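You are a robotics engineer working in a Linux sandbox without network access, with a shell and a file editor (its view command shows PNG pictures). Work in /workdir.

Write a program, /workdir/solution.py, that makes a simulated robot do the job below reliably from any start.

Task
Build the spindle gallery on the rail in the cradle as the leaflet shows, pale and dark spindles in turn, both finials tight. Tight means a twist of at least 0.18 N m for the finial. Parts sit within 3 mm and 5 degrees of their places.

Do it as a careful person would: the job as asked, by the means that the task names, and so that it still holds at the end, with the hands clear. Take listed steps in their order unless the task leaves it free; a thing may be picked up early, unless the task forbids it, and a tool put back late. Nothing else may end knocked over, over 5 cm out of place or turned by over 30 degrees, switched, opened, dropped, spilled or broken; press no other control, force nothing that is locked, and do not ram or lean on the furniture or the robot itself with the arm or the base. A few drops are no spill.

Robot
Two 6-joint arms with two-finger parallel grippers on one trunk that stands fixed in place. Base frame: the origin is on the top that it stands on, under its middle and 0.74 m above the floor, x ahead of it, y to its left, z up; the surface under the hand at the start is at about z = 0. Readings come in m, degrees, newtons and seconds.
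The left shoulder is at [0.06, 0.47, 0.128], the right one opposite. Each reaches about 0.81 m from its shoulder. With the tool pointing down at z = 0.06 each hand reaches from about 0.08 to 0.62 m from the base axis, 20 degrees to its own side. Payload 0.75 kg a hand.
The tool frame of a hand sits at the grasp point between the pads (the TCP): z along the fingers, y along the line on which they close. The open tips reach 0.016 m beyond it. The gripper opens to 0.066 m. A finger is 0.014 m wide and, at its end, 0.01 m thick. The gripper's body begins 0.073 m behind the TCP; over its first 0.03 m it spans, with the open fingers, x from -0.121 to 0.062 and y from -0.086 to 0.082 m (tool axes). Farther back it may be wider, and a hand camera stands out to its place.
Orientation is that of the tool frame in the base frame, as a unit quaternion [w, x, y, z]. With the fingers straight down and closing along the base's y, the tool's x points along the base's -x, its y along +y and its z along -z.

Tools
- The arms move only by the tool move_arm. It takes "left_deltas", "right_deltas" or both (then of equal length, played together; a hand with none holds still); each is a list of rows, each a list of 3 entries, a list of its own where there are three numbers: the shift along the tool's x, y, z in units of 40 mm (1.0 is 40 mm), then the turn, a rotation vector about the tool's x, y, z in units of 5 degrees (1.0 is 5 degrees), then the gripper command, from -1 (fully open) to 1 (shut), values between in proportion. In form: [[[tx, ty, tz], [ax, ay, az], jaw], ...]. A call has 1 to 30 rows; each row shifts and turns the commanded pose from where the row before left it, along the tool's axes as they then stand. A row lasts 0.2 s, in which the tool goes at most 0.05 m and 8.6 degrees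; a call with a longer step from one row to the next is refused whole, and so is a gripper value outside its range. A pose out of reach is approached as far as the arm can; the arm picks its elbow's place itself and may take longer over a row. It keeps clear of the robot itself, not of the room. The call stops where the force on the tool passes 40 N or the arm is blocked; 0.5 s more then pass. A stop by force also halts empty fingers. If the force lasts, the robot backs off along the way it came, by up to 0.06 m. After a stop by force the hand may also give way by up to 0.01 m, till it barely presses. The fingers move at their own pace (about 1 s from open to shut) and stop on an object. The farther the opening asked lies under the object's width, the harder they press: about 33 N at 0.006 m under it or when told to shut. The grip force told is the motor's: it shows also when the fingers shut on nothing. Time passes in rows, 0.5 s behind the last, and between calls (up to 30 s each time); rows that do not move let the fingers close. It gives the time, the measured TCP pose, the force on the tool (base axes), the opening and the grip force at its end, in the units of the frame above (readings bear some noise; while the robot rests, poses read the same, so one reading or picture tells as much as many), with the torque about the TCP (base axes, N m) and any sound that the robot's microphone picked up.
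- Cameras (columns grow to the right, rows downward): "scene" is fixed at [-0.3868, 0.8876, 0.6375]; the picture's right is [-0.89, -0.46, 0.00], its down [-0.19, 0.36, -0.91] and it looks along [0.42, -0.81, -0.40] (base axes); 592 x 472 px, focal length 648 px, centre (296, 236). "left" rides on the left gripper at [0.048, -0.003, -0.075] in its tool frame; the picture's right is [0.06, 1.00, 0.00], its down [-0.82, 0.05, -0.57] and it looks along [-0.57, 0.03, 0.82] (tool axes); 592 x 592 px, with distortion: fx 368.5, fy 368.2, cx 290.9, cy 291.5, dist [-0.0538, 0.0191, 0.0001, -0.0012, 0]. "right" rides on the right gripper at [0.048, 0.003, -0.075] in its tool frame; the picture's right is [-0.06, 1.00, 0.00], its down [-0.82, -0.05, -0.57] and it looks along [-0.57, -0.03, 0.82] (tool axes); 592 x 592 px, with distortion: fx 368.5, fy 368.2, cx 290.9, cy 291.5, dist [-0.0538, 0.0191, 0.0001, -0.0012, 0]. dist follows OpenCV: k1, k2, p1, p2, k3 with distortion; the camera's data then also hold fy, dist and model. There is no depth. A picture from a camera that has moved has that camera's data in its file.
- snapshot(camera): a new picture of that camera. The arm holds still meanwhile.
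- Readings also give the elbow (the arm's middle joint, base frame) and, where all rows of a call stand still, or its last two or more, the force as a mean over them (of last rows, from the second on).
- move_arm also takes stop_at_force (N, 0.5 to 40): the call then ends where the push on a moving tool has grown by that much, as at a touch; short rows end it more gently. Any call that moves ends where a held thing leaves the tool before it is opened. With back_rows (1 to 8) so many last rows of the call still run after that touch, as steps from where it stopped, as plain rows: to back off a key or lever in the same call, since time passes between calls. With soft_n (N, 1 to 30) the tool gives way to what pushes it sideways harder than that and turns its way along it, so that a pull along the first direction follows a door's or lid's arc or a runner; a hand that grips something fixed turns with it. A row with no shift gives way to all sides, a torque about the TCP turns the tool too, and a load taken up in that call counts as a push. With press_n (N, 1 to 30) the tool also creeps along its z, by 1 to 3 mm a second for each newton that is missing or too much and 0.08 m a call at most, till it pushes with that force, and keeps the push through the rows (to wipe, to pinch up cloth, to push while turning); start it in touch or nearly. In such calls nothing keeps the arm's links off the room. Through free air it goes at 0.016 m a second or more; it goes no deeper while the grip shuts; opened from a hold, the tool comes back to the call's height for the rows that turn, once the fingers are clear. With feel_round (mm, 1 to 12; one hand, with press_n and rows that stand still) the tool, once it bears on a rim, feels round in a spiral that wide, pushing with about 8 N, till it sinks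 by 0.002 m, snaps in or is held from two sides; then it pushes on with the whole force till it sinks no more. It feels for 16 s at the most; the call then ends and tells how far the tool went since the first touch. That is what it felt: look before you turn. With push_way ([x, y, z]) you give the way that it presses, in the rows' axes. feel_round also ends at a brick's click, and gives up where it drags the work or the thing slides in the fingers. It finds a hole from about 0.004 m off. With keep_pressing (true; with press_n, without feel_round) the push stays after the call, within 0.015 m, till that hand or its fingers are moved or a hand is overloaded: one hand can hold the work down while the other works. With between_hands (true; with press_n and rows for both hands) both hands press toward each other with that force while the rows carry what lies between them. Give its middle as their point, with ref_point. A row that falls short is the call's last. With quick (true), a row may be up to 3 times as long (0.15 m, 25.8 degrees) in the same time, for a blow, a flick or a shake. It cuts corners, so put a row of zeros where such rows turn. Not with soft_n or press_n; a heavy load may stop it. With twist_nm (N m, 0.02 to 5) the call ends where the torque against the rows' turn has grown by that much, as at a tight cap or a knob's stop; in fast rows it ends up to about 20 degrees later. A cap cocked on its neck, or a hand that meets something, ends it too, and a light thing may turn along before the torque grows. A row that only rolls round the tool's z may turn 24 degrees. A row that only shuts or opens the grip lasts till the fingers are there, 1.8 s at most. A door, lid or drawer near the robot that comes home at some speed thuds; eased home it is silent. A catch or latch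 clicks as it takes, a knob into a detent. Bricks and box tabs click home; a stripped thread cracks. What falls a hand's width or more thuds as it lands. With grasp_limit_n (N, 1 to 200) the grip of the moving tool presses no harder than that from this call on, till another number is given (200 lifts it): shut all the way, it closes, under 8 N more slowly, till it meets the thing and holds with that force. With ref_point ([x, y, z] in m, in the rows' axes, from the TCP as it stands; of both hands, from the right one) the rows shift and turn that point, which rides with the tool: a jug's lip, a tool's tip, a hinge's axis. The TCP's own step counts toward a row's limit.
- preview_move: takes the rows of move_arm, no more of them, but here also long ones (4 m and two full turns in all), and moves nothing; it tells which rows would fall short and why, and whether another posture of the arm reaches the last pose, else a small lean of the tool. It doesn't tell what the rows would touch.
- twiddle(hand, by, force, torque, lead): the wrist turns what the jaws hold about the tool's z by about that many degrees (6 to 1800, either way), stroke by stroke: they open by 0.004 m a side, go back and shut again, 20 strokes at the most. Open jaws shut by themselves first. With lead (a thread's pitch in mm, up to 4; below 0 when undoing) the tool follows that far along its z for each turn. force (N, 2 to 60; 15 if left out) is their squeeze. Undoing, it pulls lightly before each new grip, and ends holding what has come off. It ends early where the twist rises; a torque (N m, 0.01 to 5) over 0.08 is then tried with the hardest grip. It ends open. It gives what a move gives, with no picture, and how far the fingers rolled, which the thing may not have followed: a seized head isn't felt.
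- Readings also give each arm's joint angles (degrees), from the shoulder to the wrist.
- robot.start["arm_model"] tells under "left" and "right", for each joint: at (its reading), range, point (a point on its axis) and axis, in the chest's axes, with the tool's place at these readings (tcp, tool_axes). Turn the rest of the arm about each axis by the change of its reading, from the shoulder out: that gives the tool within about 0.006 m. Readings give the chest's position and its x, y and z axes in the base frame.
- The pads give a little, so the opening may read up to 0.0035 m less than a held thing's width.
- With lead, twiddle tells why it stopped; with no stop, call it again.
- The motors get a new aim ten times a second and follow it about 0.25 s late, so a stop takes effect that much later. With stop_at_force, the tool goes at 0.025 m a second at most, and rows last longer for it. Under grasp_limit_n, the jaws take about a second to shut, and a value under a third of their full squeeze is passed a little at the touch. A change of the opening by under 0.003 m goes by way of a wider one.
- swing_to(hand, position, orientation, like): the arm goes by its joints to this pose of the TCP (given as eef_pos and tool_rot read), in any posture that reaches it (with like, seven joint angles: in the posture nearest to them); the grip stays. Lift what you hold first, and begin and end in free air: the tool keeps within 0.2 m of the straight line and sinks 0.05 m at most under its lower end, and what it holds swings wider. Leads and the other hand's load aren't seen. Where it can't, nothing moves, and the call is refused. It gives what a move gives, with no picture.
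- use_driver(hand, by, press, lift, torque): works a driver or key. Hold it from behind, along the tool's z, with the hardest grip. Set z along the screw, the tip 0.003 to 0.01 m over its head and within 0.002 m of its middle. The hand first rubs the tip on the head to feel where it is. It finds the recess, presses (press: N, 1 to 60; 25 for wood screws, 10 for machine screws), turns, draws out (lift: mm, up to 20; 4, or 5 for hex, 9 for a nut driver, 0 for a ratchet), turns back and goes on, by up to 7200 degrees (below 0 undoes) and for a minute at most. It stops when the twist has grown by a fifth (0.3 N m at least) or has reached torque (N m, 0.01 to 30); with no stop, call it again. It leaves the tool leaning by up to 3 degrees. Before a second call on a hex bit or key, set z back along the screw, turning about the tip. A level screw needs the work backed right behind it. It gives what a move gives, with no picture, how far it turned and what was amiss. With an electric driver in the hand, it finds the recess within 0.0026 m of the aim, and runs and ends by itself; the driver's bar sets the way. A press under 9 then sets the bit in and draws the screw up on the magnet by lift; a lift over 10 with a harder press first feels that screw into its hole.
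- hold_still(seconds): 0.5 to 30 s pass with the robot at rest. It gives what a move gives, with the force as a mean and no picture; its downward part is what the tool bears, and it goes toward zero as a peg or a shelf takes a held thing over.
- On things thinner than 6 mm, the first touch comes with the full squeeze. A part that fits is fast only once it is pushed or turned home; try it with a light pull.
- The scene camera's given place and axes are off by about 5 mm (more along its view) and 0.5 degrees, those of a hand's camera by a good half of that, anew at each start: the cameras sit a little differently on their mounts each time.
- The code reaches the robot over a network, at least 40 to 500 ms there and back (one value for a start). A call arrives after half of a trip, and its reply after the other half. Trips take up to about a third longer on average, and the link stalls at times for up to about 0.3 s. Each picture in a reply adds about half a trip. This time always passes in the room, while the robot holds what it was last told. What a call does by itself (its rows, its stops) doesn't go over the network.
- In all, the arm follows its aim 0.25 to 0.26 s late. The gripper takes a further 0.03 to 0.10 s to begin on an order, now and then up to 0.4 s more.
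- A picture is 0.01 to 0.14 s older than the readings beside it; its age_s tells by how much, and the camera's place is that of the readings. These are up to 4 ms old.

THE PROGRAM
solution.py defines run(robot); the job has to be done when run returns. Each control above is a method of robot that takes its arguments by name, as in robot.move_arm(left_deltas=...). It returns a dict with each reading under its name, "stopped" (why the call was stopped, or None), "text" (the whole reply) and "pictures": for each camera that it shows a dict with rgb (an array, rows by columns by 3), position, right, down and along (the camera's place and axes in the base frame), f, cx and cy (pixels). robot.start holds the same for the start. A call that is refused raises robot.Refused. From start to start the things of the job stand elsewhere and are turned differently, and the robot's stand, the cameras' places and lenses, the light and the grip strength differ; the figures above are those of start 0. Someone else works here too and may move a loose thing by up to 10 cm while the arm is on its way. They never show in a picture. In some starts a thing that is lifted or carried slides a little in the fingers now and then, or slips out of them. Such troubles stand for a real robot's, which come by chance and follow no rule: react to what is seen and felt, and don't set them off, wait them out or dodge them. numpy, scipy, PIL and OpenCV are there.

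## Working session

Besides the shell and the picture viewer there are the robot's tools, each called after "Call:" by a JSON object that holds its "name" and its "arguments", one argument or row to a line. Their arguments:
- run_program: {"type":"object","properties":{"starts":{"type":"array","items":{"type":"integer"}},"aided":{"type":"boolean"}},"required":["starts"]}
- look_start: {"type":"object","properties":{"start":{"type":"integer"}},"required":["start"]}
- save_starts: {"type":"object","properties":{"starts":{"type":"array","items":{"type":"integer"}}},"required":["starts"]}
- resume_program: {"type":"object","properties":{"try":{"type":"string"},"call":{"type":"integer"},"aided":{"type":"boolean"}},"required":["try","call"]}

Start 0 reads:
clock: 0.0
left_eef_pos: [0.3394, 0.1021, 0.2219]
left_tool_rot: [-0.003, 0.001, 1.0, 0.005]
left_ft_force: [-0.6, 1.2, -0.4]
left_ft_torque: [0.01, -0.04, 0.01]
left_width: 0.0662
left_grasp_force: 0.1
left_joint angles: [52.8, 21.9, 0.0, 61.0, 0.0, 97.9, 52.7]
left_elbow: [0.1589, 0.3369, 0.3824]
right_eef_pos: [0.4459, -0.3535, 0.2226]
right_tool_rot: [-0.004, 0.0, 1.0, -0.003]
right_ft_force: [-0.4, -0.4, 0.6]
right_ft_torque: [-0.05, 0.0, 0.02]
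right_width: 0.0662
right_grasp_force: 0.1
right_joint angles: [16.9, 8.9, 0.0, 79.7, -0.2, 92.0, 16.8]
right_elbow: [0.1599, -0.4392, 0.4158]
chest position: [-0.0001, -0.0, 0.1282]
chest axes: [[1.0, 0.0, 0.0], [0.0, 1.0, 0.0], [0.0, 0.0, 1.0]]
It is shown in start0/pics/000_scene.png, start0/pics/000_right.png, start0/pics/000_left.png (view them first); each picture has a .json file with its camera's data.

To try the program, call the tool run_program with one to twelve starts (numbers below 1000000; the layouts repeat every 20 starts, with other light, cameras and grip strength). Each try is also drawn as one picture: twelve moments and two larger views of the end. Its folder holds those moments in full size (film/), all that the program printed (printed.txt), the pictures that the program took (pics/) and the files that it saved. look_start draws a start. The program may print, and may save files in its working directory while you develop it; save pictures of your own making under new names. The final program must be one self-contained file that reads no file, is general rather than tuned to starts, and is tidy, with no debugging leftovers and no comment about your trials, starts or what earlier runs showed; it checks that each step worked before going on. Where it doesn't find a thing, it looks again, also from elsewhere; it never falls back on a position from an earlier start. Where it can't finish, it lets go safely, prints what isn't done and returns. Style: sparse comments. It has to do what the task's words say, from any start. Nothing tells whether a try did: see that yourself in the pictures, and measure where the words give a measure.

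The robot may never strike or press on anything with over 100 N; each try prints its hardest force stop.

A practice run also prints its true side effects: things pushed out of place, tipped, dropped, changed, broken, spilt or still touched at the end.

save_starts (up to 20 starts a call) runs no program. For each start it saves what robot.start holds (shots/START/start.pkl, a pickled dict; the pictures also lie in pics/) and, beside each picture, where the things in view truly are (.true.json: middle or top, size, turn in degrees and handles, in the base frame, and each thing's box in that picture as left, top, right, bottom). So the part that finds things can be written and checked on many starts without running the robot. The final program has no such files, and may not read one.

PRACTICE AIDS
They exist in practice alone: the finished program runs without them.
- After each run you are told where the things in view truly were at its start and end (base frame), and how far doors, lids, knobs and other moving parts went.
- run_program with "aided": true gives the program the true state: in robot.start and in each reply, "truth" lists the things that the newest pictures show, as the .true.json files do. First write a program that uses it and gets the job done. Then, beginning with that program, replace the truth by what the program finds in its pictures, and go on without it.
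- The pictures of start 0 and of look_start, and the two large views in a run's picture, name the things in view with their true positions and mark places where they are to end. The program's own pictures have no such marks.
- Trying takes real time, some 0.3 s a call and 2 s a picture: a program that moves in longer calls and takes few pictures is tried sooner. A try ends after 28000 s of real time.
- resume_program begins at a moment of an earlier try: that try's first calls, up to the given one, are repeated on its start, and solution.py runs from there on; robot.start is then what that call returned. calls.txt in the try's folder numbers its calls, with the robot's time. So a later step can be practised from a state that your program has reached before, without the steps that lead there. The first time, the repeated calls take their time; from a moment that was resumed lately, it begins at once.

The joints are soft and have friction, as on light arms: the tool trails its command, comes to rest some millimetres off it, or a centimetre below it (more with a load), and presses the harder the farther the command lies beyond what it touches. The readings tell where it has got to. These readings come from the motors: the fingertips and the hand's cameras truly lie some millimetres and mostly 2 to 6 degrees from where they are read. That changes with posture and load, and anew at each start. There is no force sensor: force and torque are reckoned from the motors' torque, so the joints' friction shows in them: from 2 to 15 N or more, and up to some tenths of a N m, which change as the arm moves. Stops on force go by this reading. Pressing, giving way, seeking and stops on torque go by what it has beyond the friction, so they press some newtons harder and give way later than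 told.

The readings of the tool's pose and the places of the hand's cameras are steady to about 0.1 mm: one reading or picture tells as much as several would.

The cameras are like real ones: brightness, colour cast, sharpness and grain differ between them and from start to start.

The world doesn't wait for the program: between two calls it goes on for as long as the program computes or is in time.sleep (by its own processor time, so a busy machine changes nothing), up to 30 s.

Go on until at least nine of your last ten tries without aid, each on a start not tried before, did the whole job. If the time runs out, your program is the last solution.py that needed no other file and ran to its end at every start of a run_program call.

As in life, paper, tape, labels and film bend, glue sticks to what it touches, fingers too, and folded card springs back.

```bash
cd /workdir; ls -laR . | head -50; for f in start0/pics/*.json; do echo $f; cat $f; echo; done; nproc; free -g; python3 -c "import cv2, scipy, numpy; print(cv2.__version__, scipy.__version__, numpy.__version__)"
```

```text
.:
total 16
drwxr-xr-x  4 agent agent 4096 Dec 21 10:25 .
drwxr-xr-x 22 root  root  4096 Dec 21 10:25 ..
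drwxr-xr-x  2 agent agent 4096 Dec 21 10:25 pics
drwxr-xr-x  3 agent agent 4096 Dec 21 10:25 start0

./pics:
total 8
drwxr-xr-x 2 agent agent 4096 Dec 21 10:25 .
drwxr-xr-x 4 agent agent 4096 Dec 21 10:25 ..

./start0:
total 12
drwxr-xr-x 3 agent agent 4096 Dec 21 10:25 .
drwxr-xr-x 4 agent agent 4096 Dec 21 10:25 ..
drwxr-xr-x 2 agent agent 4096 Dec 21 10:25 pics

./start0/pics:
total 1100
drwxr-xr-x 2 agent agent   4096 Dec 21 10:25 .
drwxr-xr-x 3 agent agent   4096 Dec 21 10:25 ..
-rw-r--r-- 1 agent agent    273 Jan  1  1970 000_left.json
-rw-r--r-- 1 agent agent 368029 Jan  1  1970 000_left.png
-rw-r--r-- 1 agent agent    280 Jan  1  1970 000_right.json
-rw-r--r-- 1 agent agent 351959 Jan  1  1970 000_right.png
-rw-r--r-- 1 agent agent    200 Jan  1  1970 000_scene.json
-rw-r--r-- 1 agent agent 384920 Jan  1  1970 000_scene.png
start0/pics/000_left.json
{"position": [0.2935, 0.099, 0.2964], "right": [-0.0582, 0.9982, 0.0105], "down": [0.8206, 0.0419, 0.57], "along": [0.5687, 0.0419, -0.8215], "f": 368.5, "cx": 290.9, "cy": 291.5, "fy": 368.2, "dist": [-0.0538, 0.0191, 0.0001, -0.0012, 0], "model": "radial", "age_s": 0.04}
start0/pics/000_right.json
{"position": [0.3984, -0.3506, 0.2982], "right": [0.0588, 0.9982, -0.0066], "down": [0.8215, -0.0446, 0.5685], "along": [0.5672, -0.0389, -0.8226], "f": 368.5, "cx": 290.9, "cy": 291.5, "fy": 368.2, "dist": [-0.0538, 0.0191, 0.0001, -0.0012, 0], "model": "radial", "age_s": 0.033}
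start0/pics/000_scene.json
{"position": [-0.3868, 0.8876, 0.6375], "right": [-0.8857, -0.4643, 0.0], "down": [-0.1874, 0.3575, -0.9149], "along": [0.4248, -0.8104, -0.4036], "f": 648.4, "cx": 296.0, "cy": 236.0, "age_s": 0.023}
2
               total        used        free      shared  buff/cache   available
Mem:               3           0           3           0           0           3
Swap:              0           0           0
4.12.0 1.16.1 2.3.5
```

View /workdir/start0/pics/000_scene.png

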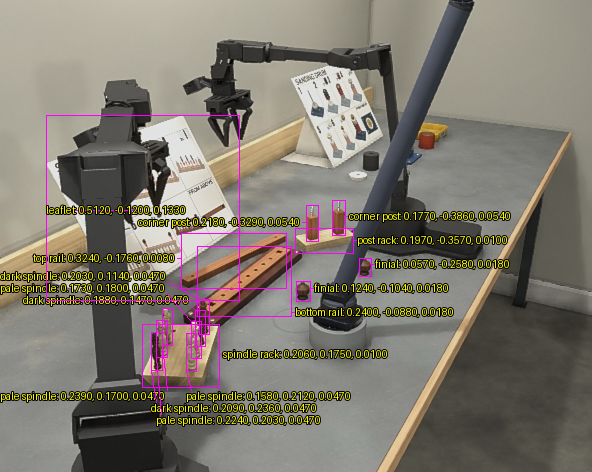

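View /workdir/start0/pics/000_right.png

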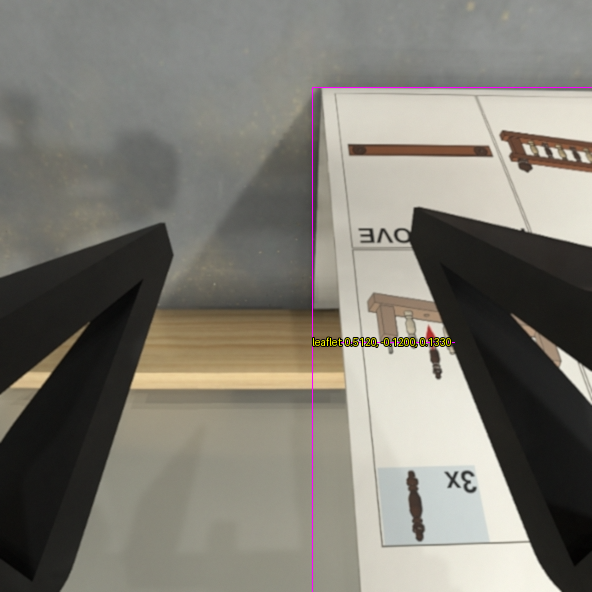

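View /workdir/start0/pics/000_left.png

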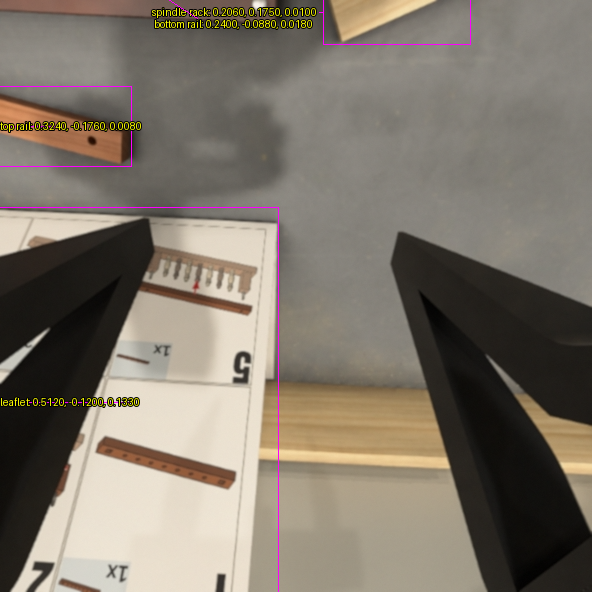

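Call:
{"name": "save_starts", "arguments": {
  "starts": [0,1,2,3,4,5,6,7,8,9,10,11,12,13,14,15,16,17,18,19]
}}

```text
shots/0: start.pkl, pics/000_scene.true.json, pics/000_right.true.json, pics/000_left.true.json
shots/1: start.pkl, pics/000_scene.true.json, pics/000_right.true.json, pics/000_left.true.json
shots/2: start.pkl, pics/000_scene.true.json, pics/000_right.true.json, pics/000_left.true.json
shots/3: start.pkl, pics/000_scene.true.json, pics/000_right.true.json, pics/000_left.true.json
shots/4: start.pkl, pics/000_scene.true.json, pics/000_right.true.json, pics/000_left.true.json
shots/5: start.pkl, pics/000_scene.true.json, pics/000_right.true.json, pics/000_left.true.json
shots/6: start.pkl, pics/000_scene.true.json, pics/000_right.true.json, pics/000_left.true.json
shots/7: start.pkl, pics/000_scene.true.json, pics/000_right.true.json, pics/000_left.true.json
shots/8: start.pkl, pics/000_scene.true.json, pics/000_right.true.json, pics/000_left.true.json
shots/9: start.pkl, pics/000_scene.true.json, pics/000_right.true.json, pics/000_left.true.json
shots/10: start.pkl, pics/000_scene.true.json, pics/000_right.true.json, pics/000_left.true.json
shots/11: start.pkl, pics/000_scene.true.json, pics/000_right.true.json, pics/000_left.true.json
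shots/12: start.pkl, pics/000_scene.true.json, pics/000_right.true.json, pics/000_left.true.json
shots/13: start.pkl, pics/000_scene.true.json, pics/000_right.true.json, pics/000_left.true.json
shots/14: start.pkl, pics/000_scene.true.json, pics/000_right.true.json, pics/000_left.true.json
shots/15: start.pkl, pics/000_scene.true.json, pics/000_right.true.json, pics/000_left.true.json
shots/16: start.pkl, pics/000_scene.true.json, pics/000_right.true.json, pics/000_left.true.json
shots/17: start.pkl, pics/000_scene.true.json, pics/000_right.true.json, pics/000_left.true.json
shots/18: start.pkl, pics/000_scene.true.json, pics/000_right.true.json, pics/000_left.true.json
shots/19: start.pkl, pics/000_scene.true.json, pics/000_right.true.json, pics/000_left.true.json
```

Call:
{"name": "look_start", "arguments": {
  "start": 1
}}

```text
clock: 0.0
left_eef_pos: [0.3295, 0.1296, 0.2216]
left_tool_rot: [-0.004, 0.001, 1.0, 0.006]
left_ft_force: [-0.6, -0.6, -0.2]
left_ft_torque: [0.03, -0.02, 0.01]
left_width: 0.0657
left_grasp_force: 0.0
left_joint angles: [51.6, 15.6, 0.0, 70.6, 0.0, 94.7, 51.5]
left_elbow: [0.1447, 0.3623, 0.4003]
right_eef_pos: [0.321, -0.1498, 0.2225]
right_tool_rot: [-0.003, -0.001, 1.0, -0.005]
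right_ft_force: [0.0, -0.9, -0.6]
right_ft_torque: [0.0, -0.02, -0.01]
right_width: 0.066
right_grasp_force: 0.0
right_joint angles: [50.8, 11.0, 0.0, 76.9, 0.0, 92.9, 50.7]
right_elbow: [0.1349, -0.3778, 0.4119]
chest position: [0.0, -0.0001, 0.1281]
chest axes: [[1.0, 0.0, 0.0], [0.0, 1.0, 0.0], [0.0, 0.0, 1.0]]
pictures: runs/002_start1/pics/000_scene.png, runs/002_start1/pics/000_right.png, runs/002_start1/pics/000_left.png
```

```bash
cd /workdir; ls shots/0 shots/0/pics; cat shots/0/pics/000_scene.true.json; echo; python3 -c "
import pickle
d=pickle.load(open('shots/0/start.pkl','rb'))
for k,v in d.items():
    if k=='pictures':
        for c,p in v.items(): print(c,{a:(b if a!='rgb' else b.shape) for a,b in p.items()})
    else: print(k,repr(v))
"
```

```text
shots/0:
pics
start.pkl

shots/0/pics:
000_left.json
000_left.png
000_left.true.json
000_right.json
000_right.png
000_right.true.json
000_scene.json
000_scene.png
000_scene.true.json
{"time_s": 0.0, "things": [{"name": "top rail", "centre": [0.324, -0.176, 0.008], "size": [0.3, 0.024, 0.016], "yaw": -102.0, "tilt": 0, "foot_top_z": [0.0, 0.016], "box": [181, 233, 286, 288]}, {"name": "pale spindle", "centre": [0.158, 0.212, 0.047], "size": [0.014, 0.014, 0.076], "yaw": -65.0, "tilt": 0, "foot_top_z": [0.009, 0.085], "box": [186, 333, 196, 371]}, {"name": "dark spindle", "centre": [0.188, 0.147, 0.047], "size": [0.014, 0.014, 0.076], "yaw": -65.0, "tilt": 0, "foot_top_z": [0.009, 0.085], "box": [195, 310, 205, 346]}, {"name": "pale spindle", "centre": [0.173, 0.18, 0.047], "size": [0.014, 0.014, 0.076], "yaw": -65.0, "tilt": 0, "foot_top_z": [0.009, 0.085], "box": [191, 321, 201, 358]}, {"name": "dark spindle", "centre": [0.203, 0.114, 0.047], "size": [0.014, 0.014, 0.076], "yaw": -65.0, "tilt": 0, "foot_top_z":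 [0.009, 0.085], "box": [199, 299, 209, 334]}, {"name": "pale spindle", "centre": [0.239, 0.17, 0.047], "size": [0.014, 0.014, 0.076], "yaw": -65.0, "tilt": 0, "foot_top_z": [0.009, 0.085], "box": [162, 308, 172, 345]}, {"name": "dark spindle", "centre": [0.209, 0.236, 0.047], "size": [0.014, 0.014, 0.076], "yaw": -65.0, "tilt": 0, "foot_top_z": [0.009, 0.085], "box": [151, 332, 162, 370]}, {"name": "pale spindle", "centre": [0.224, 0.203, 0.047], "size": [0.014, 0.014, 0.076], "yaw": -65.0, "tilt": 0, "foot_top_z": [0.009, 0.085], "box": [156, 320, 167, 357]}, {"name": "corner post", "centre": [0.218, -0.329, 0.054], "size": [0.022, 0.022, 0.097], "yaw": -125.0, "tilt": 0, "foot_top_z": [0.005, 0.102], "box": [306, 205, 318, 241]}, {"name": "corner post", "centre": [0.177, -0.386, 0.054], "size": [0.022, 0.022, 0.097], "yaw": -125.0, "tilt": 0, "foot_top_z": [0.005, 0.102], "box": [332, 200, 345, 235]}, {"name": "finial", "centre": [0.057, -0.258, 0.018], "size": [0.028, 0.028, 0.036], "yaw": 67.0, "tilt": 0, "foot_top_z": [0.0, 0.036], "box": [359, 258, 371, 276]}, {"name": "finial", "centre": [0.124, -0.104, 0.018], "size": [0.028, 0.028, 0.036], "yaw": -138.0, "tilt": 0, "foot_top_z": [0.0, 0.036], "box": [296, 281, 310, 301]}, {"name": "spindle rack", "centre": [0.206, 0.175, 0.01], "size": [0.15, 0.096, 0.019], "yaw": -65.0, "tilt": 0, "foot_top_z": [0.0, 0.019], "box": [142, 324, 219, 387]}, {"name": "leaflet", "centre": [0.512, -0.12, 0.133], "size": [0.42, 0.193, 0.265], "yaw": -90.0, "tilt": 0, "foot_top_z": [0.0, 0.265], "box": [46, 115, 239, 300]}, {"name": "bottom rail", "centre": [0.24, -0.088, 0.018], "size": [0.3, 0.034, 0.019], "yaw": -90.0, "tilt": 0, "foot_top_z": [0.008, 0.027], "box": [197, 246, 291, 316]}, {"name": "post rack", "centre": [0.197, -0.357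, 0.01], "size": [0.13, 0.056, 0.019], "yaw": -125.0, "tilt": 0, "foot_top_z": [0.0, 0.019], "box": [295, 228, 353, 253]}]}
stopped None
text 'clock: 0.0\nleft_eef_pos: [0.3394, 0.1021, 0.2219]\nleft_tool_rot: [-0.003, 0.001, 1.0, 0.005]\nleft_ft_force: [-0.6, 1.2, -0.4]\nleft_ft_torque: [0.01, -0.04, 0.01]\nleft_width: 0.0662\nleft_grasp_force: 0.1\nleft_joint angles: [52.8, 21.9, 0.0, 61.0, 0.0, 97.9, 52.7]\nleft_elbow: [0.1589, 0.3369, 0.3824]\nright_eef_pos: [0.4459, -0.3535, 0.2226]\nright_tool_rot: [-0.004, 0.0, 1.0, -0.003]\nright_ft_force: [-0.4, -0.4, 0.6]\nright_ft_torque: [-0.05, 0.0, 0.02]\nright_width: 0.0662\nright_grasp_force: 0.1\nright_joint angles: [16.9, 8.9, 0.0, 79.7, -0.2, 92.0, 16.8]\nright_elbow: [0.1599, -0.4392, 0.4158]\nchest position: [-0.0001, -0.0, 0.1282]\nchest axes: [[1.0, 0.0, 0.0], [0.0, 1.0, 0.0], [0.0, 0.0, 1.0]]'
clock 0.0
left_eef_pos [0.3394, 0.1021, 0.2219]
left_tool_rot [-0.003, 0.001, 1.0, 0.005]
left_ft_force [-0.6, 1.2, -0.4]
left_ft_torque [0.01, -0.04, 0.01]
left_width 0.0662
left_grasp_force 0.1
left_joint angles [52.8, 21.9, 0.0, 61.0, 0.0, 97.9, 52.7]
left_elbow [0.1589, 0.3369, 0.3824]
right_eef_pos [0.4459, -0.3535, 0.2226]
right_tool_rot [-0.004, 0.0, 1.0, -0.003]
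right_ft_force [-0.4, -0.4, 0.6]
right_ft_torque [-0.05, 0.0, 0.02]
right_width 0.0662
right_grasp_force 0.1
right_joint angles [16.9, 8.9, 0.0, 79.7, -0.2, 92.0, 16.8]
right_elbow [0.1599, -0.4392, 0.4158]
chest position [-0.0001, -0.0, 0.1282]
chest axes [[1.0, 0.0, 0.0], [0.0, 1.0, 0.0], [0.0, 0.0, 1.0]]
scene {'position': array([-0.3868,  0.8876,  0.6375]), 'right': array([-0.8857, -0.4643,  0.    ]), 'down': array([-0.1874,  0.3575, -0.9149]), 'along': array([ 0.4248, -0.8104, -0.4036]), 'f': 648.4, 'cx': 296.0, 'cy': 236.0, 'age_s': 0.023, 'rgb': (472, 592, 3)}
right {'position': array([ 0.3984, -0.3506,  0.2982]), 'right': array([ 0.0588,  0.9982, -0.0066]), 'down': array([ 0.8215, -0.0446,  0.5685]), 'along': array([ 0.5672, -0.0389, -0.8226]), 'f': 368.5, 'cx': 290.9, 'cy': 291.5, 'fy': 368.2, 'dist': array([-0.0538,  0.0191,  0.0001, -0.0012,  0.    ]), 'model': 'radial', 'age_s': 0.033, 'rgb': (592, 592, 3)}
left {'position': array([0.2935, 0.099 , 0.2964]), 'right': array([-0.0582,  0.9982,  0.0105]), 'down': array([0.8206, 0.0419, 0.57  ]), 'along': array([ 0.5687,  0.0419, -0.8215]), 'f': 368.5, 'cx': 290.9, 'cy': 291.5, 'fy': 368.2, 'dist': array([-0.0538,  0.0191,  0.0001, -0.0012,  0.    ]), 'model': 'radial', 'age_s': 0.04, 'rgb': (592, 592, 3)}
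arm_model {'left': {'at': [52.78, 21.86, 0.0, 61.01, 0.02, 97.9, 52.66], 'range': [[-175.0, 175.0], [-104.0, 70.0], [0.0, 0.0], [2.0, 178.0], [-175.0, 175.0], [-105.0, 126.0], [-175.0, 175.0]], 'point': [[0.06, 0.47, -0.048], [0.06, 0.47, 0.0], [0.06, 0.47, 0.0], [0.161, 0.3371, 0.2563], [0.281, 0.179, 0.2812], [0.341, 0.1, 0.2936], [0.3402, 0.1011, 0.1889]], 'axis': [[0.0, 0.0, -1.0], [0.7963, 0.6048, 0.0], [0.0, 0.0, 0.0], [0.7963, 0.6048, 0.0], [-0.6002, 0.7902, -0.1243], [0.7964, 0.6048, -0.0003], [0.0083, -0.0104, 0.9999]], 'slides': [False, False, False, False, False, False, False], 'tcp': [0.3394, 0.1021, 0.0939], 'tool_axes': [[-1.0, 0.0014, 0.0075], [0.0015, 0.9999, 0.0104], [-0.0075, 0.0104, -0.9999]]}, 'right': {'at': [16.86, 8.92, 0.0, 79.69, -0.15, 92.04, 16.76], 'range': [[-175.0, 175.0], [-104.0, 70.0], [0.0, 0.0], [2.0, 178.0], [-175.0, 175.0], [-105.0, 126.0], [-175.0, 175.0]], 'point': [[0.06, -0.47, -0.048], [0.06, -0.47, 0.0], [0.06, -0.47, 0.0], [0.1608, -0.4395, 0.2872], [0.3521, -0.3815, 0.292], [0.4478, -0.3525, 0.2945], [0.4468, -0.3531, 0.1897]], 'axis': [[0.0, 0.0, 1.0], [-0.29, 0.957, 0.0], [0.0, 0.0, 0.0], [-0.29, 0.957, 0.0], [0.9567, 0.2899, 0.0243], [-0.2899, 0.957, -0.0026], [-0.01, -0.0058, -0.9999]], 'slides': [False, False, False, False, False, False, False], 'tcp': [0.4459, -0.3536, 0.0947], 'tool_axes': [[-1.0, -0.0007, 0.0092], [-0.0008, 1.0, -0.0058], [-0.0092, -0.0058, -0.9999]]}}
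```

View /workdir/runs/002_start1/pics/000_scene.png

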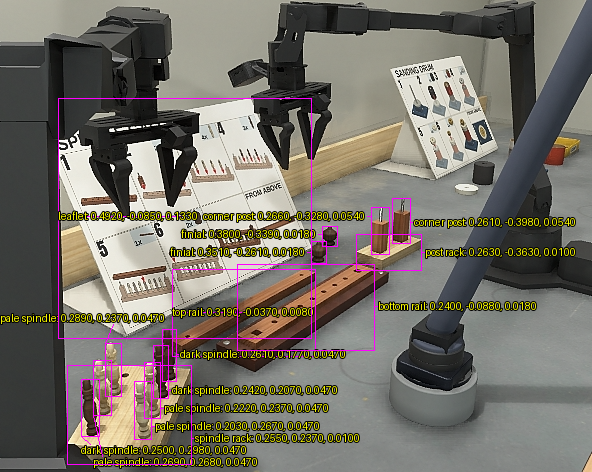

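```bash
cd /workdir; cat > lay.py <<'E'
import json,pickle,numpy as np
from PIL import Image
for s in range(20):
    T={}
    seen=set()
    for c in ('scene','left','right'):
        for t in json.load(open(f'shots/{s}/pics/000_{c}.true.json'))['things']:
            k=(t['name'],tuple(t['centre']))
            if k in seen: continue
            seen.add(k)
            T.setdefault(t['name'],[]).append(t)
    d=pickle.load(open(f'shots/{s}/start.pkl','rb'))
    print('==',s,'L',d['left_eef_pos'],'R',d['right_eef_pos'],'cam',d['pictures']['scene']['position'],d['pictures']['scene']['f'], d['arm_model']['left']['point'][1],d['arm_model']['right']['point'][1])
    for n in sorted(T):
        if 'spindle' in n and 'rack' not in n: print('  ',n,len(T[n]),T[n][0]['size']);continue
        print('  ',n,[(t['centre'],t['yaw']) for t in T[n]],T[n][0]['size'])
ims=[Image.fromarray(pickle.load(open(f'shots/{s}/start.pkl','rb'))['pictures']['scene']['rgb']) for s in range(20)]
for k in range(0,20,6):
    W=Image.new('RGB',(592*3,472*2))
    for i,im in enumerate(ims[k:k+6]): W.paste(im,(592*(i%3),472*(i//3)))
    W.save(f'pics/scenes{k}.png')
E
python3 lay.py
```

```text
== 0 L [0.3394, 0.1021, 0.2219] R [0.4459, -0.3535, 0.2226] cam [-0.3868  0.8876  0.6375] 648.4 [0.06, 0.47, 0.0] [0.06, -0.47, 0.0]
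   bottom rail [([0.24, -0.088, 0.018], -90.0)] [0.3, 0.034, 0.019]
   corner post [([0.218, -0.329, 0.054], -125.0), ([0.177, -0.386, 0.054], -125.0)] [0.022, 0.022, 0.097]
   dark spindle 3 [0.014, 0.014, 0.076]
   finial [([0.057, -0.258, 0.018], 67.0), ([0.124, -0.104, 0.018], -138.0)] [0.028, 0.028, 0.036]
   leaflet [([0.512, -0.12, 0.133], -90.0)] [0.42, 0.193, 0.265]
   pale spindle 4 [0.014, 0.014, 0.076]
   post rack [([0.197, -0.357, 0.01], -125.0)] [0.13, 0.056, 0.019]
   spindle rack [([0.206, 0.175, 0.01], -65.0)] [0.15, 0.096, 0.019]
   top rail [([0.324, -0.176, 0.008], -102.0)] [0.3, 0.024, 0.016]
== 1 L [0.3295, 0.1296, 0.2216] R [0.321, -0.1498, 0.2225] cam [-0.2642  0.6258  0.4691] 648.4 [0.06, 0.47, 0.0] [0.06, -0.47, 0.0]
   bottom rail [([0.24, -0.088, 0.018], -90.0)] [0.3, 0.034, 0.019]
   corner post [([0.266, -0.328, 0.054], -94.0), ([0.261, -0.398, 0.054], -94.0)] [0.022, 0.022, 0.097]
   dark spindle 3 [0.014, 0.014, 0.076]
   finial [([0.351, -0.261, 0.018], -21.0), ([0.38, -0.339, 0.018], 8.0)] [0.028, 0.028, 0.036]
   leaflet [([0.492, -0.085, 0.133], -92.0)] [0.42, 0.193, 0.265]
   pale spindle 4 [0.014, 0.014, 0.076]
   post rack [([0.263, -0.363, 0.01], -94.0)] [0.13, 0.056, 0.019]
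   spindle rack [([0.255, 0.237, 0.01], -57.0)] [0.15, 0.096, 0.019]
   top rail [([0.319, -0.037, 0.008], -91.0)] [0.3, 0.024, 0.016]
== 2 L [0.3424, 0.0921, 0.2217] R [0.3042, -0.1822, 0.2778] cam [-0.2273  0.6106  0.4129] 648.4 [0.06, 0.47, 0.0] [0.06, -0.47, 0.0]
   bottom rail [([0.34, -0.088, 0.018], -90.0)] [0.3, 0.034, 0.019]
   corner post [([0.406, -0.37, 0.054], -117.0), ([0.374, -0.432, 0.054], -117.0)] [0.022, 0.022, 0.097]
   dark spindle 3 [0.014, 0.014, 0.076]
   finial [([0.221, -0.45, 0.018], 32.0), ([0.168, -0.274, 0.018], 161.0)] [0.028, 0.028, 0.036]
   leaflet [([0.603, -0.117, 0.133], -91.0)] [0.42, 0.193, 0.265]
   pale spindle 4 [0.014, 0.014, 0.076]
   post rack [([0.39, -0.401, 0.01], -117.0)] [0.13, 0.056, 0.019]
   spindle rack [([0.261, 0.214, 0.01], -122.0)] [0.15, 0.096, 0.019]
   top rail [([0.458, -0.119, 0.008], -85.0)] [0.3, 0.024, 0.016]
== 3 L [0.3469, 0.0704, 0.2215] R [0.3149, -0.1626, 0.2574] cam [-0.4118 -1.0641  0.5274] 648.4 [0.06, 0.47, 0.0] [0.06, -0.47, 0.0]
   bottom rail [([0.29, -0.088, 0.018], -90.0)] [0.3, 0.034, 0.019]
   corner post [([0.288, -0.353, 0.054], -116.0), ([0.257, -0.416, 0.054], -116.0)] [0.022, 0.022, 0.097]
   dark spindle 3 [0.014, 0.014, 0.076]
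   finial [([0.153, -0.108, 0.018], -19.0), ([0.5, -0.363, 0.018], 175.0)] [0.028, 0.028, 0.036]
   leaflet [([0.523, 0.041, 0.133], -86.0)] [0.42, 0.193, 0.265]
   pale spindle 4 [0.014, 0.014, 0.076]
   post rack [([0.272, -0.384, 0.01], -116.0)] [0.13, 0.056, 0.019]
   spindle rack [([0.341, 0.209, 0.01], -91.0)] [0.15, 0.096, 0.019]
   top rail [([0.365, -0.194, 0.008], -92.0)] [0.3, 0.024, 0.016]
== 4 L [0.323, 0.1461, 0.222] R [0.3281, -0.133, 0.2216] cam [-0.3287 -0.6927  0.5423] 523.9 [0.06, 0.47, 0.0] [0.06, -0.47, 0.0]
   bottom rail [([0.29, -0.038, 0.018], -90.0)] [0.3, 0.034, 0.019]
   corner post [([0.2, -0.299, 0.054], -59.0)] [0.022, 0.022, 0.097]
   dark spindle 3 [0.014, 0.014, 0.076]
   finial [([0.181, -0.166, 0.018], 109.0), ([0.428, -0.401, 0.018], -25.0)] [0.028, 0.028, 0.036]
   leaflet [([0.539, -0.035, 0.133], -94.0)] [0.42, 0.193, 0.265]
   pale spindle 4 [0.014, 0.014, 0.076]
   post rack [([0.218, -0.329, 0.01], -59.0)] [0.13, 0.056, 0.019]
   spindle rack [([0.259, 0.28, 0.01], -51.0)] [0.15, 0.096, 0.019]
   top rail [([0.389, -0.061, 0.008], -92.0)] [0.3, 0.024, 0.016]
== 5 L [0.339, 0.1038, 0.2215] R [0.3626, -0.2699, 0.2237] cam [0.1005 0.7132 0.3498] 648.4 [0.06, 0.47, 0.0] [0.06, -0.47, 0.0]
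   bottom rail [([0.34, -0.088, 0.018], -90.0)] [0.3, 0.034, 0.019]
   corner post [([0.289, -0.364, 0.054], -70.0), ([0.313, -0.43, 0.054], -70.0)] [0.022, 0.022, 0.097]
   dark spindle 3 [0.014, 0.014, 0.076]
   finial [([0.154, -0.25, 0.018], -112.0), ([0.165, -0.103, 0.018], -31.0)] [0.028, 0.028, 0.036]
   leaflet [([0.608, -0.106, 0.133], -92.0)] [0.42, 0.193, 0.265]
   pale spindle 4 [0.014, 0.014, 0.076]
   post rack [([0.301, -0.397, 0.01], -70.0)] [0.13, 0.056, 0.019]
   spindle rack [([0.415, 0.175, 0.01], -67.0)] [0.15, 0.096, 0.019]
   top rail [([0.435, -0.24, 0.008], -101.0)] [0.3, 0.024, 0.016]
== 6 L [0.3584, 0.216, 0.2228] R [0.3473, -0.0695, 0.2206] cam [-0.4229  0.6534  0.514 ] 648.4 [0.06, 0.47, 0.0] [0.06, -0.47, 0.0]
   bottom rail [([0.19, -0.038, 0.018], -90.0)] [0.3, 0.034, 0.019]
   corner post [([0.181, -0.276, 0.054], -85.0), ([0.187, -0.346, 0.054], -85.0)] [0.022, 0.022, 0.097]
   dark spindle 3 [0.014, 0.014, 0.076]
   finial [([0.02, -0.287, 0.018], 35.0), ([0.284, -0.465, 0.018], 27.0)] [0.028, 0.028, 0.036]
   leaflet [([0.462, -0.062, 0.133], -89.0)] [0.42, 0.193, 0.265]
   pale spindle 4 [0.014, 0.014, 0.076]
   post rack [([0.184, -0.311, 0.01], -85.0)] [0.13, 0.056, 0.019]
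   spindle rack [([0.08, 0.283, 0.01], -98.0)] [0.15, 0.096, 0.019]
   top rail [([0.292, -0.083, 0.008], -106.0)] [0.3, 0.024, 0.016]
== 7 L [0.3338, 0.3828, 0.251] R [0.2885, -0.0345, 0.2672] cam [-0.1378 -1.1545  0.4881] 648.4 [0.06, 0.47, 0.0] [0.06, -0.47, 0.0]
   bottom rail [([0.29, 0.012, 0.018], -90.0)] [0.3, 0.034, 0.019]
   corner post [([0.252, -0.218, 0.054], -124.0), ([0.213, -0.276, 0.054], -124.0)] [0.022, 0.022, 0.097]
   dark spindle 3 [0.014, 0.014, 0.076]
   finial [([0.274, -0.39, 0.018], -53.0)] [0.028, 0.028, 0.036]
   leaflet [([0.538, -0.065, 0.133], -85.0)] [0.42, 0.193, 0.265]
   pale spindle 4 [0.014, 0.014, 0.076]
   post rack [([0.232, -0.247, 0.01], -124.0)] [0.13, 0.056, 0.019]
   spindle rack [([0.267, 0.348, 0.01], -89.0)] [0.15, 0.096, 0.019]
   top rail [([0.38, 0.059, 0.008], -93.0)] [0.3, 0.024, 0.016]
== 8 L [0.3068, 0.1782, 0.2634] R [0.2798, -0.0749, 0.2619] cam [-0.5371  1.914   0.5564] 648.4 [0.06, 0.47, 0.0] [0.06, -0.47, 0.0]
   bottom rail [([0.29, -0.038, 0.018], -90.0)] [0.3, 0.034, 0.019]
   corner post [([0.237, -0.296, 0.054], -87.0), ([0.241, -0.366, 0.054], -87.0)] [0.022, 0.022, 0.097]
   dark spindle 3 [0.014, 0.014, 0.076]
   finial [([0.523, -0.223, 0.018], -44.0)] [0.028, 0.028, 0.036]
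   leaflet [([0.526, 0.069, 0.133], -89.0)] [0.42, 0.193, 0.265]
   pale spindle 4 [0.014, 0.014, 0.076]
   post rack [([0.239, -0.331, 0.01], -87.0)] [0.13, 0.056, 0.019]
   spindle rack [([0.312, 0.247, 0.01], -88.0)] [0.15, 0.096, 0.019]
   top rail [([0.375, -0.046, 0.008], -86.0)] [0.3, 0.024, 0.016]
== 9 L [0.3177, 0.2728, 0.2556] R [0.2879, -0.0382, 0.2701] cam [-0.3558 -0.6427  0.3521] 522.9 [0.06, 0.47, 0.0] [0.06, -0.47, 0.0]
   bottom rail [([0.29, 0.012, 0.018], -90.0)] [0.3, 0.034, 0.019]
   corner post [([0.393, -0.205, 0.054], -87.0), ([0.397, -0.275, 0.054], -87.0)] [0.022, 0.022, 0.097]
   dark spindle 3 [0.014, 0.014, 0.076]
   finial [([0.191, -0.207, 0.018], 64.0), ([0.192, -0.083, 0.018], 42.0)] [0.028, 0.028, 0.036]
   leaflet [([0.529, 0.064, 0.133], -86.0)] [0.42, 0.193, 0.265]
   pale spindle 4 [0.014, 0.014, 0.076]
   post rack [([0.395, -0.24, 0.01], -87.0)] [0.13, 0.056, 0.019]
   spindle rack [([0.348, 0.272, 0.01], -93.0)] [0.15, 0.096, 0.019]
== 10 L [0.3294, 0.1315, 0.2644] R [0.3306, -0.1267, 0.2219] cam [-0.478  -0.9972  0.4718] 648.4 [0.06, 0.47, 0.0] [0.06, -0.47, 0.0]
   bottom rail [([0.34, -0.088, 0.018], -90.0)] [0.3, 0.034, 0.019]
   corner post [([0.341, -0.375, 0.054], -106.0), ([0.321, -0.442, 0.054], -106.0)] [0.022, 0.022, 0.097]
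   dark spindle 3 [0.014, 0.014, 0.076]
   finial [([0.242, -0.081, 0.018], -104.0), ([0.173, -0.188, 0.018], 144.0)] [0.028, 0.028, 0.036]
   leaflet [([0.589, -0.114, 0.133], -90.0)] [0.42, 0.193, 0.265]
   pale spindle 4 [0.014, 0.014, 0.076]
   post rack [([0.331, -0.409, 0.01], -106.0)] [0.13, 0.056, 0.019]
   spindle rack [([0.355, 0.201, 0.01], -85.0)] [0.15, 0.096, 0.019]
   top rail [([0.444, 0.064, 0.008], 91.0)] [0.3, 0.024, 0.016]
== 11 L [0.3408, 0.0978, 0.2212] R [0.3672, -0.2, 0.2227] cam [-0.2371  0.6518  0.4955] 633.2 [0.06, 0.47, 0.0] [0.06, -0.47, 0.0]
   bottom rail [([0.19, -0.088, 0.018], -90.0)] [0.3, 0.034, 0.019]
   corner post [([0.212, -0.324, 0.054], -119.0), ([0.178, -0.385, 0.054], -119.0)] [0.022, 0.022, 0.097]
   dark spindle 3 [0.014, 0.014, 0.076]
   finial [([0.329, -0.338, 0.018], -167.0), ([0.002, -0.321, 0.018], -34.0)] [0.028, 0.028, 0.036]
   leaflet [([0.442, -0.054, 0.133], -92.0)] [0.42, 0.193, 0.265]
   pale spindle 4 [0.014, 0.014, 0.076]
   post rack [([0.195, -0.354, 0.01], -119.0)] [0.13, 0.056, 0.019]
   spindle rack [([0.072, 0.172, 0.01], -94.0)] [0.15, 0.096, 0.019]
   top rail [([0.298, -0.012, 0.008], -95.0)] [0.3, 0.024, 0.016]
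== 12 L [0.3348, 0.1165, 0.2219] R [0.3235, -0.1444, 0.2228] cam [-0.7217  0.6774  0.5992] 648.4 [0.06, 0.47, 0.0] [0.06, -0.47, 0.0]
   bottom rail [([0.24, -0.088, 0.018], -90.0)] [0.3, 0.034, 0.019]
   corner post [([0.211, -0.357, 0.054], -97.0), ([0.202, -0.427, 0.054], -97.0)] [0.022, 0.022, 0.097]
   dark spindle 3 [0.014, 0.014, 0.076]
   finial [([0.329, -0.442, 0.018], -61.0)] [0.028, 0.028, 0.036]
   leaflet [([0.437, -0.03, 0.133], -84.0)] [0.42, 0.193, 0.265]
   pale spindle 4 [0.014, 0.014, 0.076]
   post rack [([0.206, -0.392, 0.01], -97.0)] [0.13, 0.056, 0.019]
   spindle rack [([0.18, 0.243, 0.01], -61.0)] [0.15, 0.096, 0.019]
   top rail [([0.143, -0.133, 0.008], -96.0)] [0.3, 0.024, 0.016]
== 13 L [0.3247, 0.1414, 0.2221] R [0.3256, -0.1385, 0.2226] cam [-0.4123  0.5203  0.4277] 648.4 [0.06, 0.47, 0.0] [0.06, -0.47, 0.0]
   bottom rail [([0.29, -0.038, 0.018], -90.0)] [0.3, 0.034, 0.019]
   corner post [([0.373, -0.292, 0.054], -108.0), ([0.352, -0.358, 0.054], -108.0)] [0.022, 0.022, 0.097]
   dark spindle 3 [0.014, 0.014, 0.076]
   finial [([0.146, -0.283, 0.018], 40.0)] [0.028, 0.028, 0.036]
   leaflet [([0.546, -0.014, 0.133], -85.0)] [0.42, 0.193, 0.265]
   pale spindle 4 [0.014, 0.014, 0.076]
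   post rack [([0.362, -0.325, 0.01], -108.0)] [0.13, 0.056, 0.019]
   spindle rack [([0.168, 0.231, 0.01], -78.0)] [0.15, 0.096, 0.019]
   top rail [([0.38, -0.009, 0.008], -90.0)] [0.3, 0.024, 0.016]
== 14 L [0.3046, 0.2873, 0.2773] R [0.2889, -0.0231, 0.2206] cam [-0.2043  0.4999  0.9103] 612.6 [0.06, 0.47, 0.0] [0.06, -0.47, 0.0]
   bottom rail [([0.19, -0.038, 0.018], -90.0)] [0.3, 0.034, 0.019]
   corner post [([0.173, -0.298, 0.054], -93.0), ([0.17, -0.368, 0.054], -93.0)] [0.022, 0.022, 0.097]
   dark spindle 3 [0.014, 0.014, 0.076]
   finial [([0.031, -0.331, 0.018], 98.0), ([0.367, -0.249, 0.018], -62.0)] [0.028, 0.028, 0.036]
   leaflet [([0.456, 0.006, 0.133], -92.0)] [0.42, 0.193, 0.265]
   pale spindle 4 [0.014, 0.014, 0.076]
   post rack [([0.172, -0.333, 0.01], -93.0)] [0.13, 0.056, 0.019]
   spindle rack [([0.076, 0.153, 0.01], -98.0)] [0.15, 0.096, 0.019]
   top rail [([0.212, 0.306, 0.008], 85.0)] [0.3, 0.024, 0.016]
== 15 L [0.3195, 0.2708, 0.292] R [0.341, -0.0957, 0.2211] cam [-0.9709  1.0763  0.7232] 648.4 [0.06, 0.47, 0.0] [0.06, -0.47, 0.0]
   bottom rail [([0.24, -0.038, 0.018], -90.0)] [0.3, 0.034, 0.019]
   corner post [([0.19, -0.282, 0.054], -79.0), ([0.204, -0.351, 0.054], -79.0)] [0.022, 0.022, 0.097]
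   dark spindle 3 [0.014, 0.014, 0.076]
   finial [([0.362, -0.04, 0.018], 172.0), ([0.004, -0.304, 0.018], 172.0)] [0.028, 0.028, 0.036]
   leaflet [([0.506, 0.074, 0.133], -91.0)] [0.42, 0.193, 0.265]
   pale spindle 4 [0.014, 0.014, 0.076]
   post rack [([0.197, -0.317, 0.01], -79.0)] [0.13, 0.056, 0.019]
   spindle rack [([0.116, 0.261, 0.01], -56.0)] [0.15, 0.096, 0.019]
   top rail [([0.129, -0.033, 0.008], -85.0)] [0.3, 0.024, 0.016]
== 16 L [0.3341, 0.1187, 0.2636] R [0.3673, -0.1999, 0.2226] cam [-0.2681  0.6822  0.3313] 648.4 [0.06, 0.47, 0.0] [0.06, -0.47, 0.0]
   bottom rail [([0.24, -0.088, 0.018], -90.0)] [0.3, 0.034, 0.019]
   corner post [([0.192, -0.375, 0.054], -91.0), ([0.191, -0.445, 0.054], -91.0)] [0.022, 0.022, 0.097]
   dark spindle 3 [0.014, 0.014, 0.076]
   finial [([0.121, -0.109, 0.018], 131.0), ([0.134, -0.308, 0.018], 36.0)] [0.028, 0.028, 0.036]
   leaflet [([0.499, -0.151, 0.133], -92.0)] [0.42, 0.193, 0.265]
   pale spindle 4 [0.014, 0.014, 0.076]
   post rack [([0.191, -0.41, 0.01], -91.0)] [0.13, 0.056, 0.019]
   spindle rack [([0.177, 0.208, 0.01], -56.0)] [0.15, 0.096, 0.019]
   top rail [([0.337, -0.048, 0.008], -99.0)] [0.3, 0.024, 0.016]
== 17 L [0.3111, 0.2802, 0.3353] R [0.2895, -0.0145, 0.2208] cam [-0.252  -0.9781  0.4908] 648.4 [0.06, 0.47, 0.0] [0.06, -0.47, 0.0]
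   bottom rail [([0.29, 0.012, 0.018], -90.0)] [0.3, 0.034, 0.019]
   corner post [([0.39, -0.207, 0.054], -94.0), ([0.385, -0.277, 0.054], -94.0)] [0.022, 0.022, 0.097]
   dark spindle 3 [0.014, 0.014, 0.076]
   finial [([0.2, -0.025, 0.018], 28.0), ([0.136, -0.26, 0.018], -79.0)] [0.028, 0.028, 0.036]
   leaflet [([0.549, -0.065, 0.133], -87.0)] [0.42, 0.193, 0.265]
   pale spindle 4 [0.014, 0.014, 0.076]
   post rack [([0.388, -0.242, 0.01], -94.0)] [0.13, 0.056, 0.019]
   spindle rack [([0.36, 0.335, 0.01], -89.0)] [0.15, 0.096, 0.019]
   top rail [([0.4, 0.01, 0.008], -85.0)] [0.3, 0.024, 0.016]
== 18 L [0.3263, 0.1369, 0.2222] R [0.3279, -0.1336, 0.2216] cam [-0.3074 -0.6862  0.5337] 526.4 [0.06, 0.47, 0.0] [0.06, -0.47, 0.0]
   bottom rail [([0.29, -0.038, 0.018], -90.0)] [0.3, 0.034, 0.019]
   corner post [([0.215, -0.314, 0.054], -82.0)] [0.022, 0.022, 0.097]
   dark spindle 3 [0.014, 0.014, 0.076]
   finial [([0.345, -0.217, 0.018], 117.0), ([0.435, -0.311, 0.018], 54.0)] [0.028, 0.028, 0.036]
   leaflet [([0.543, 0.032, 0.133], -94.0)] [0.42, 0.193, 0.265]
   pale spindle 4 [0.014, 0.014, 0.076]
   post rack [([0.22, -0.349, 0.01], -82.0)] [0.13, 0.056, 0.019]
   spindle rack [([0.175, 0.254, 0.01], -86.0)] [0.15, 0.096, 0.019]
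   top rail [([0.398, -0.043, 0.008], -87.0)] [0.3, 0.024, 0.016]
== 19 L [0.3617, 0.2109, 0.2223] R [0.3455, -0.0779, 0.2211] cam [-0.5461  0.8514  0.5334] 648.4 [0.06, 0.47, 0.0] [0.06, -0.47, 0.0]
   bottom rail [([0.34, 0.012, 0.018], -90.0)] [0.3, 0.034, 0.019]
   corner post [([0.331, -0.281, 0.054], -95.0), ([0.325, -0.351, 0.054], -95.0)] [0.022, 0.022, 0.097]
   dark spindle 3 [0.014, 0.014, 0.076]
   finial [([0.215, -0.114, 0.018], 122.0), ([0.272, -0.145, 0.018], 3.0)] [0.028, 0.028, 0.036]
   leaflet [([0.587, 0.0, 0.133], -86.0)] [0.42, 0.193, 0.265]
   pale spindle 4 [0.014, 0.014, 0.076]
   post rack [([0.328, -0.316, 0.01], -95.0)] [0.13, 0.056, 0.019]
   spindle rack [([0.425, 0.318, 0.01], -94.0)] [0.15, 0.096, 0.019]
   top rail [([0.426, 0.015, 0.008], -94.0)] [0.3, 0.024, 0.016]
```

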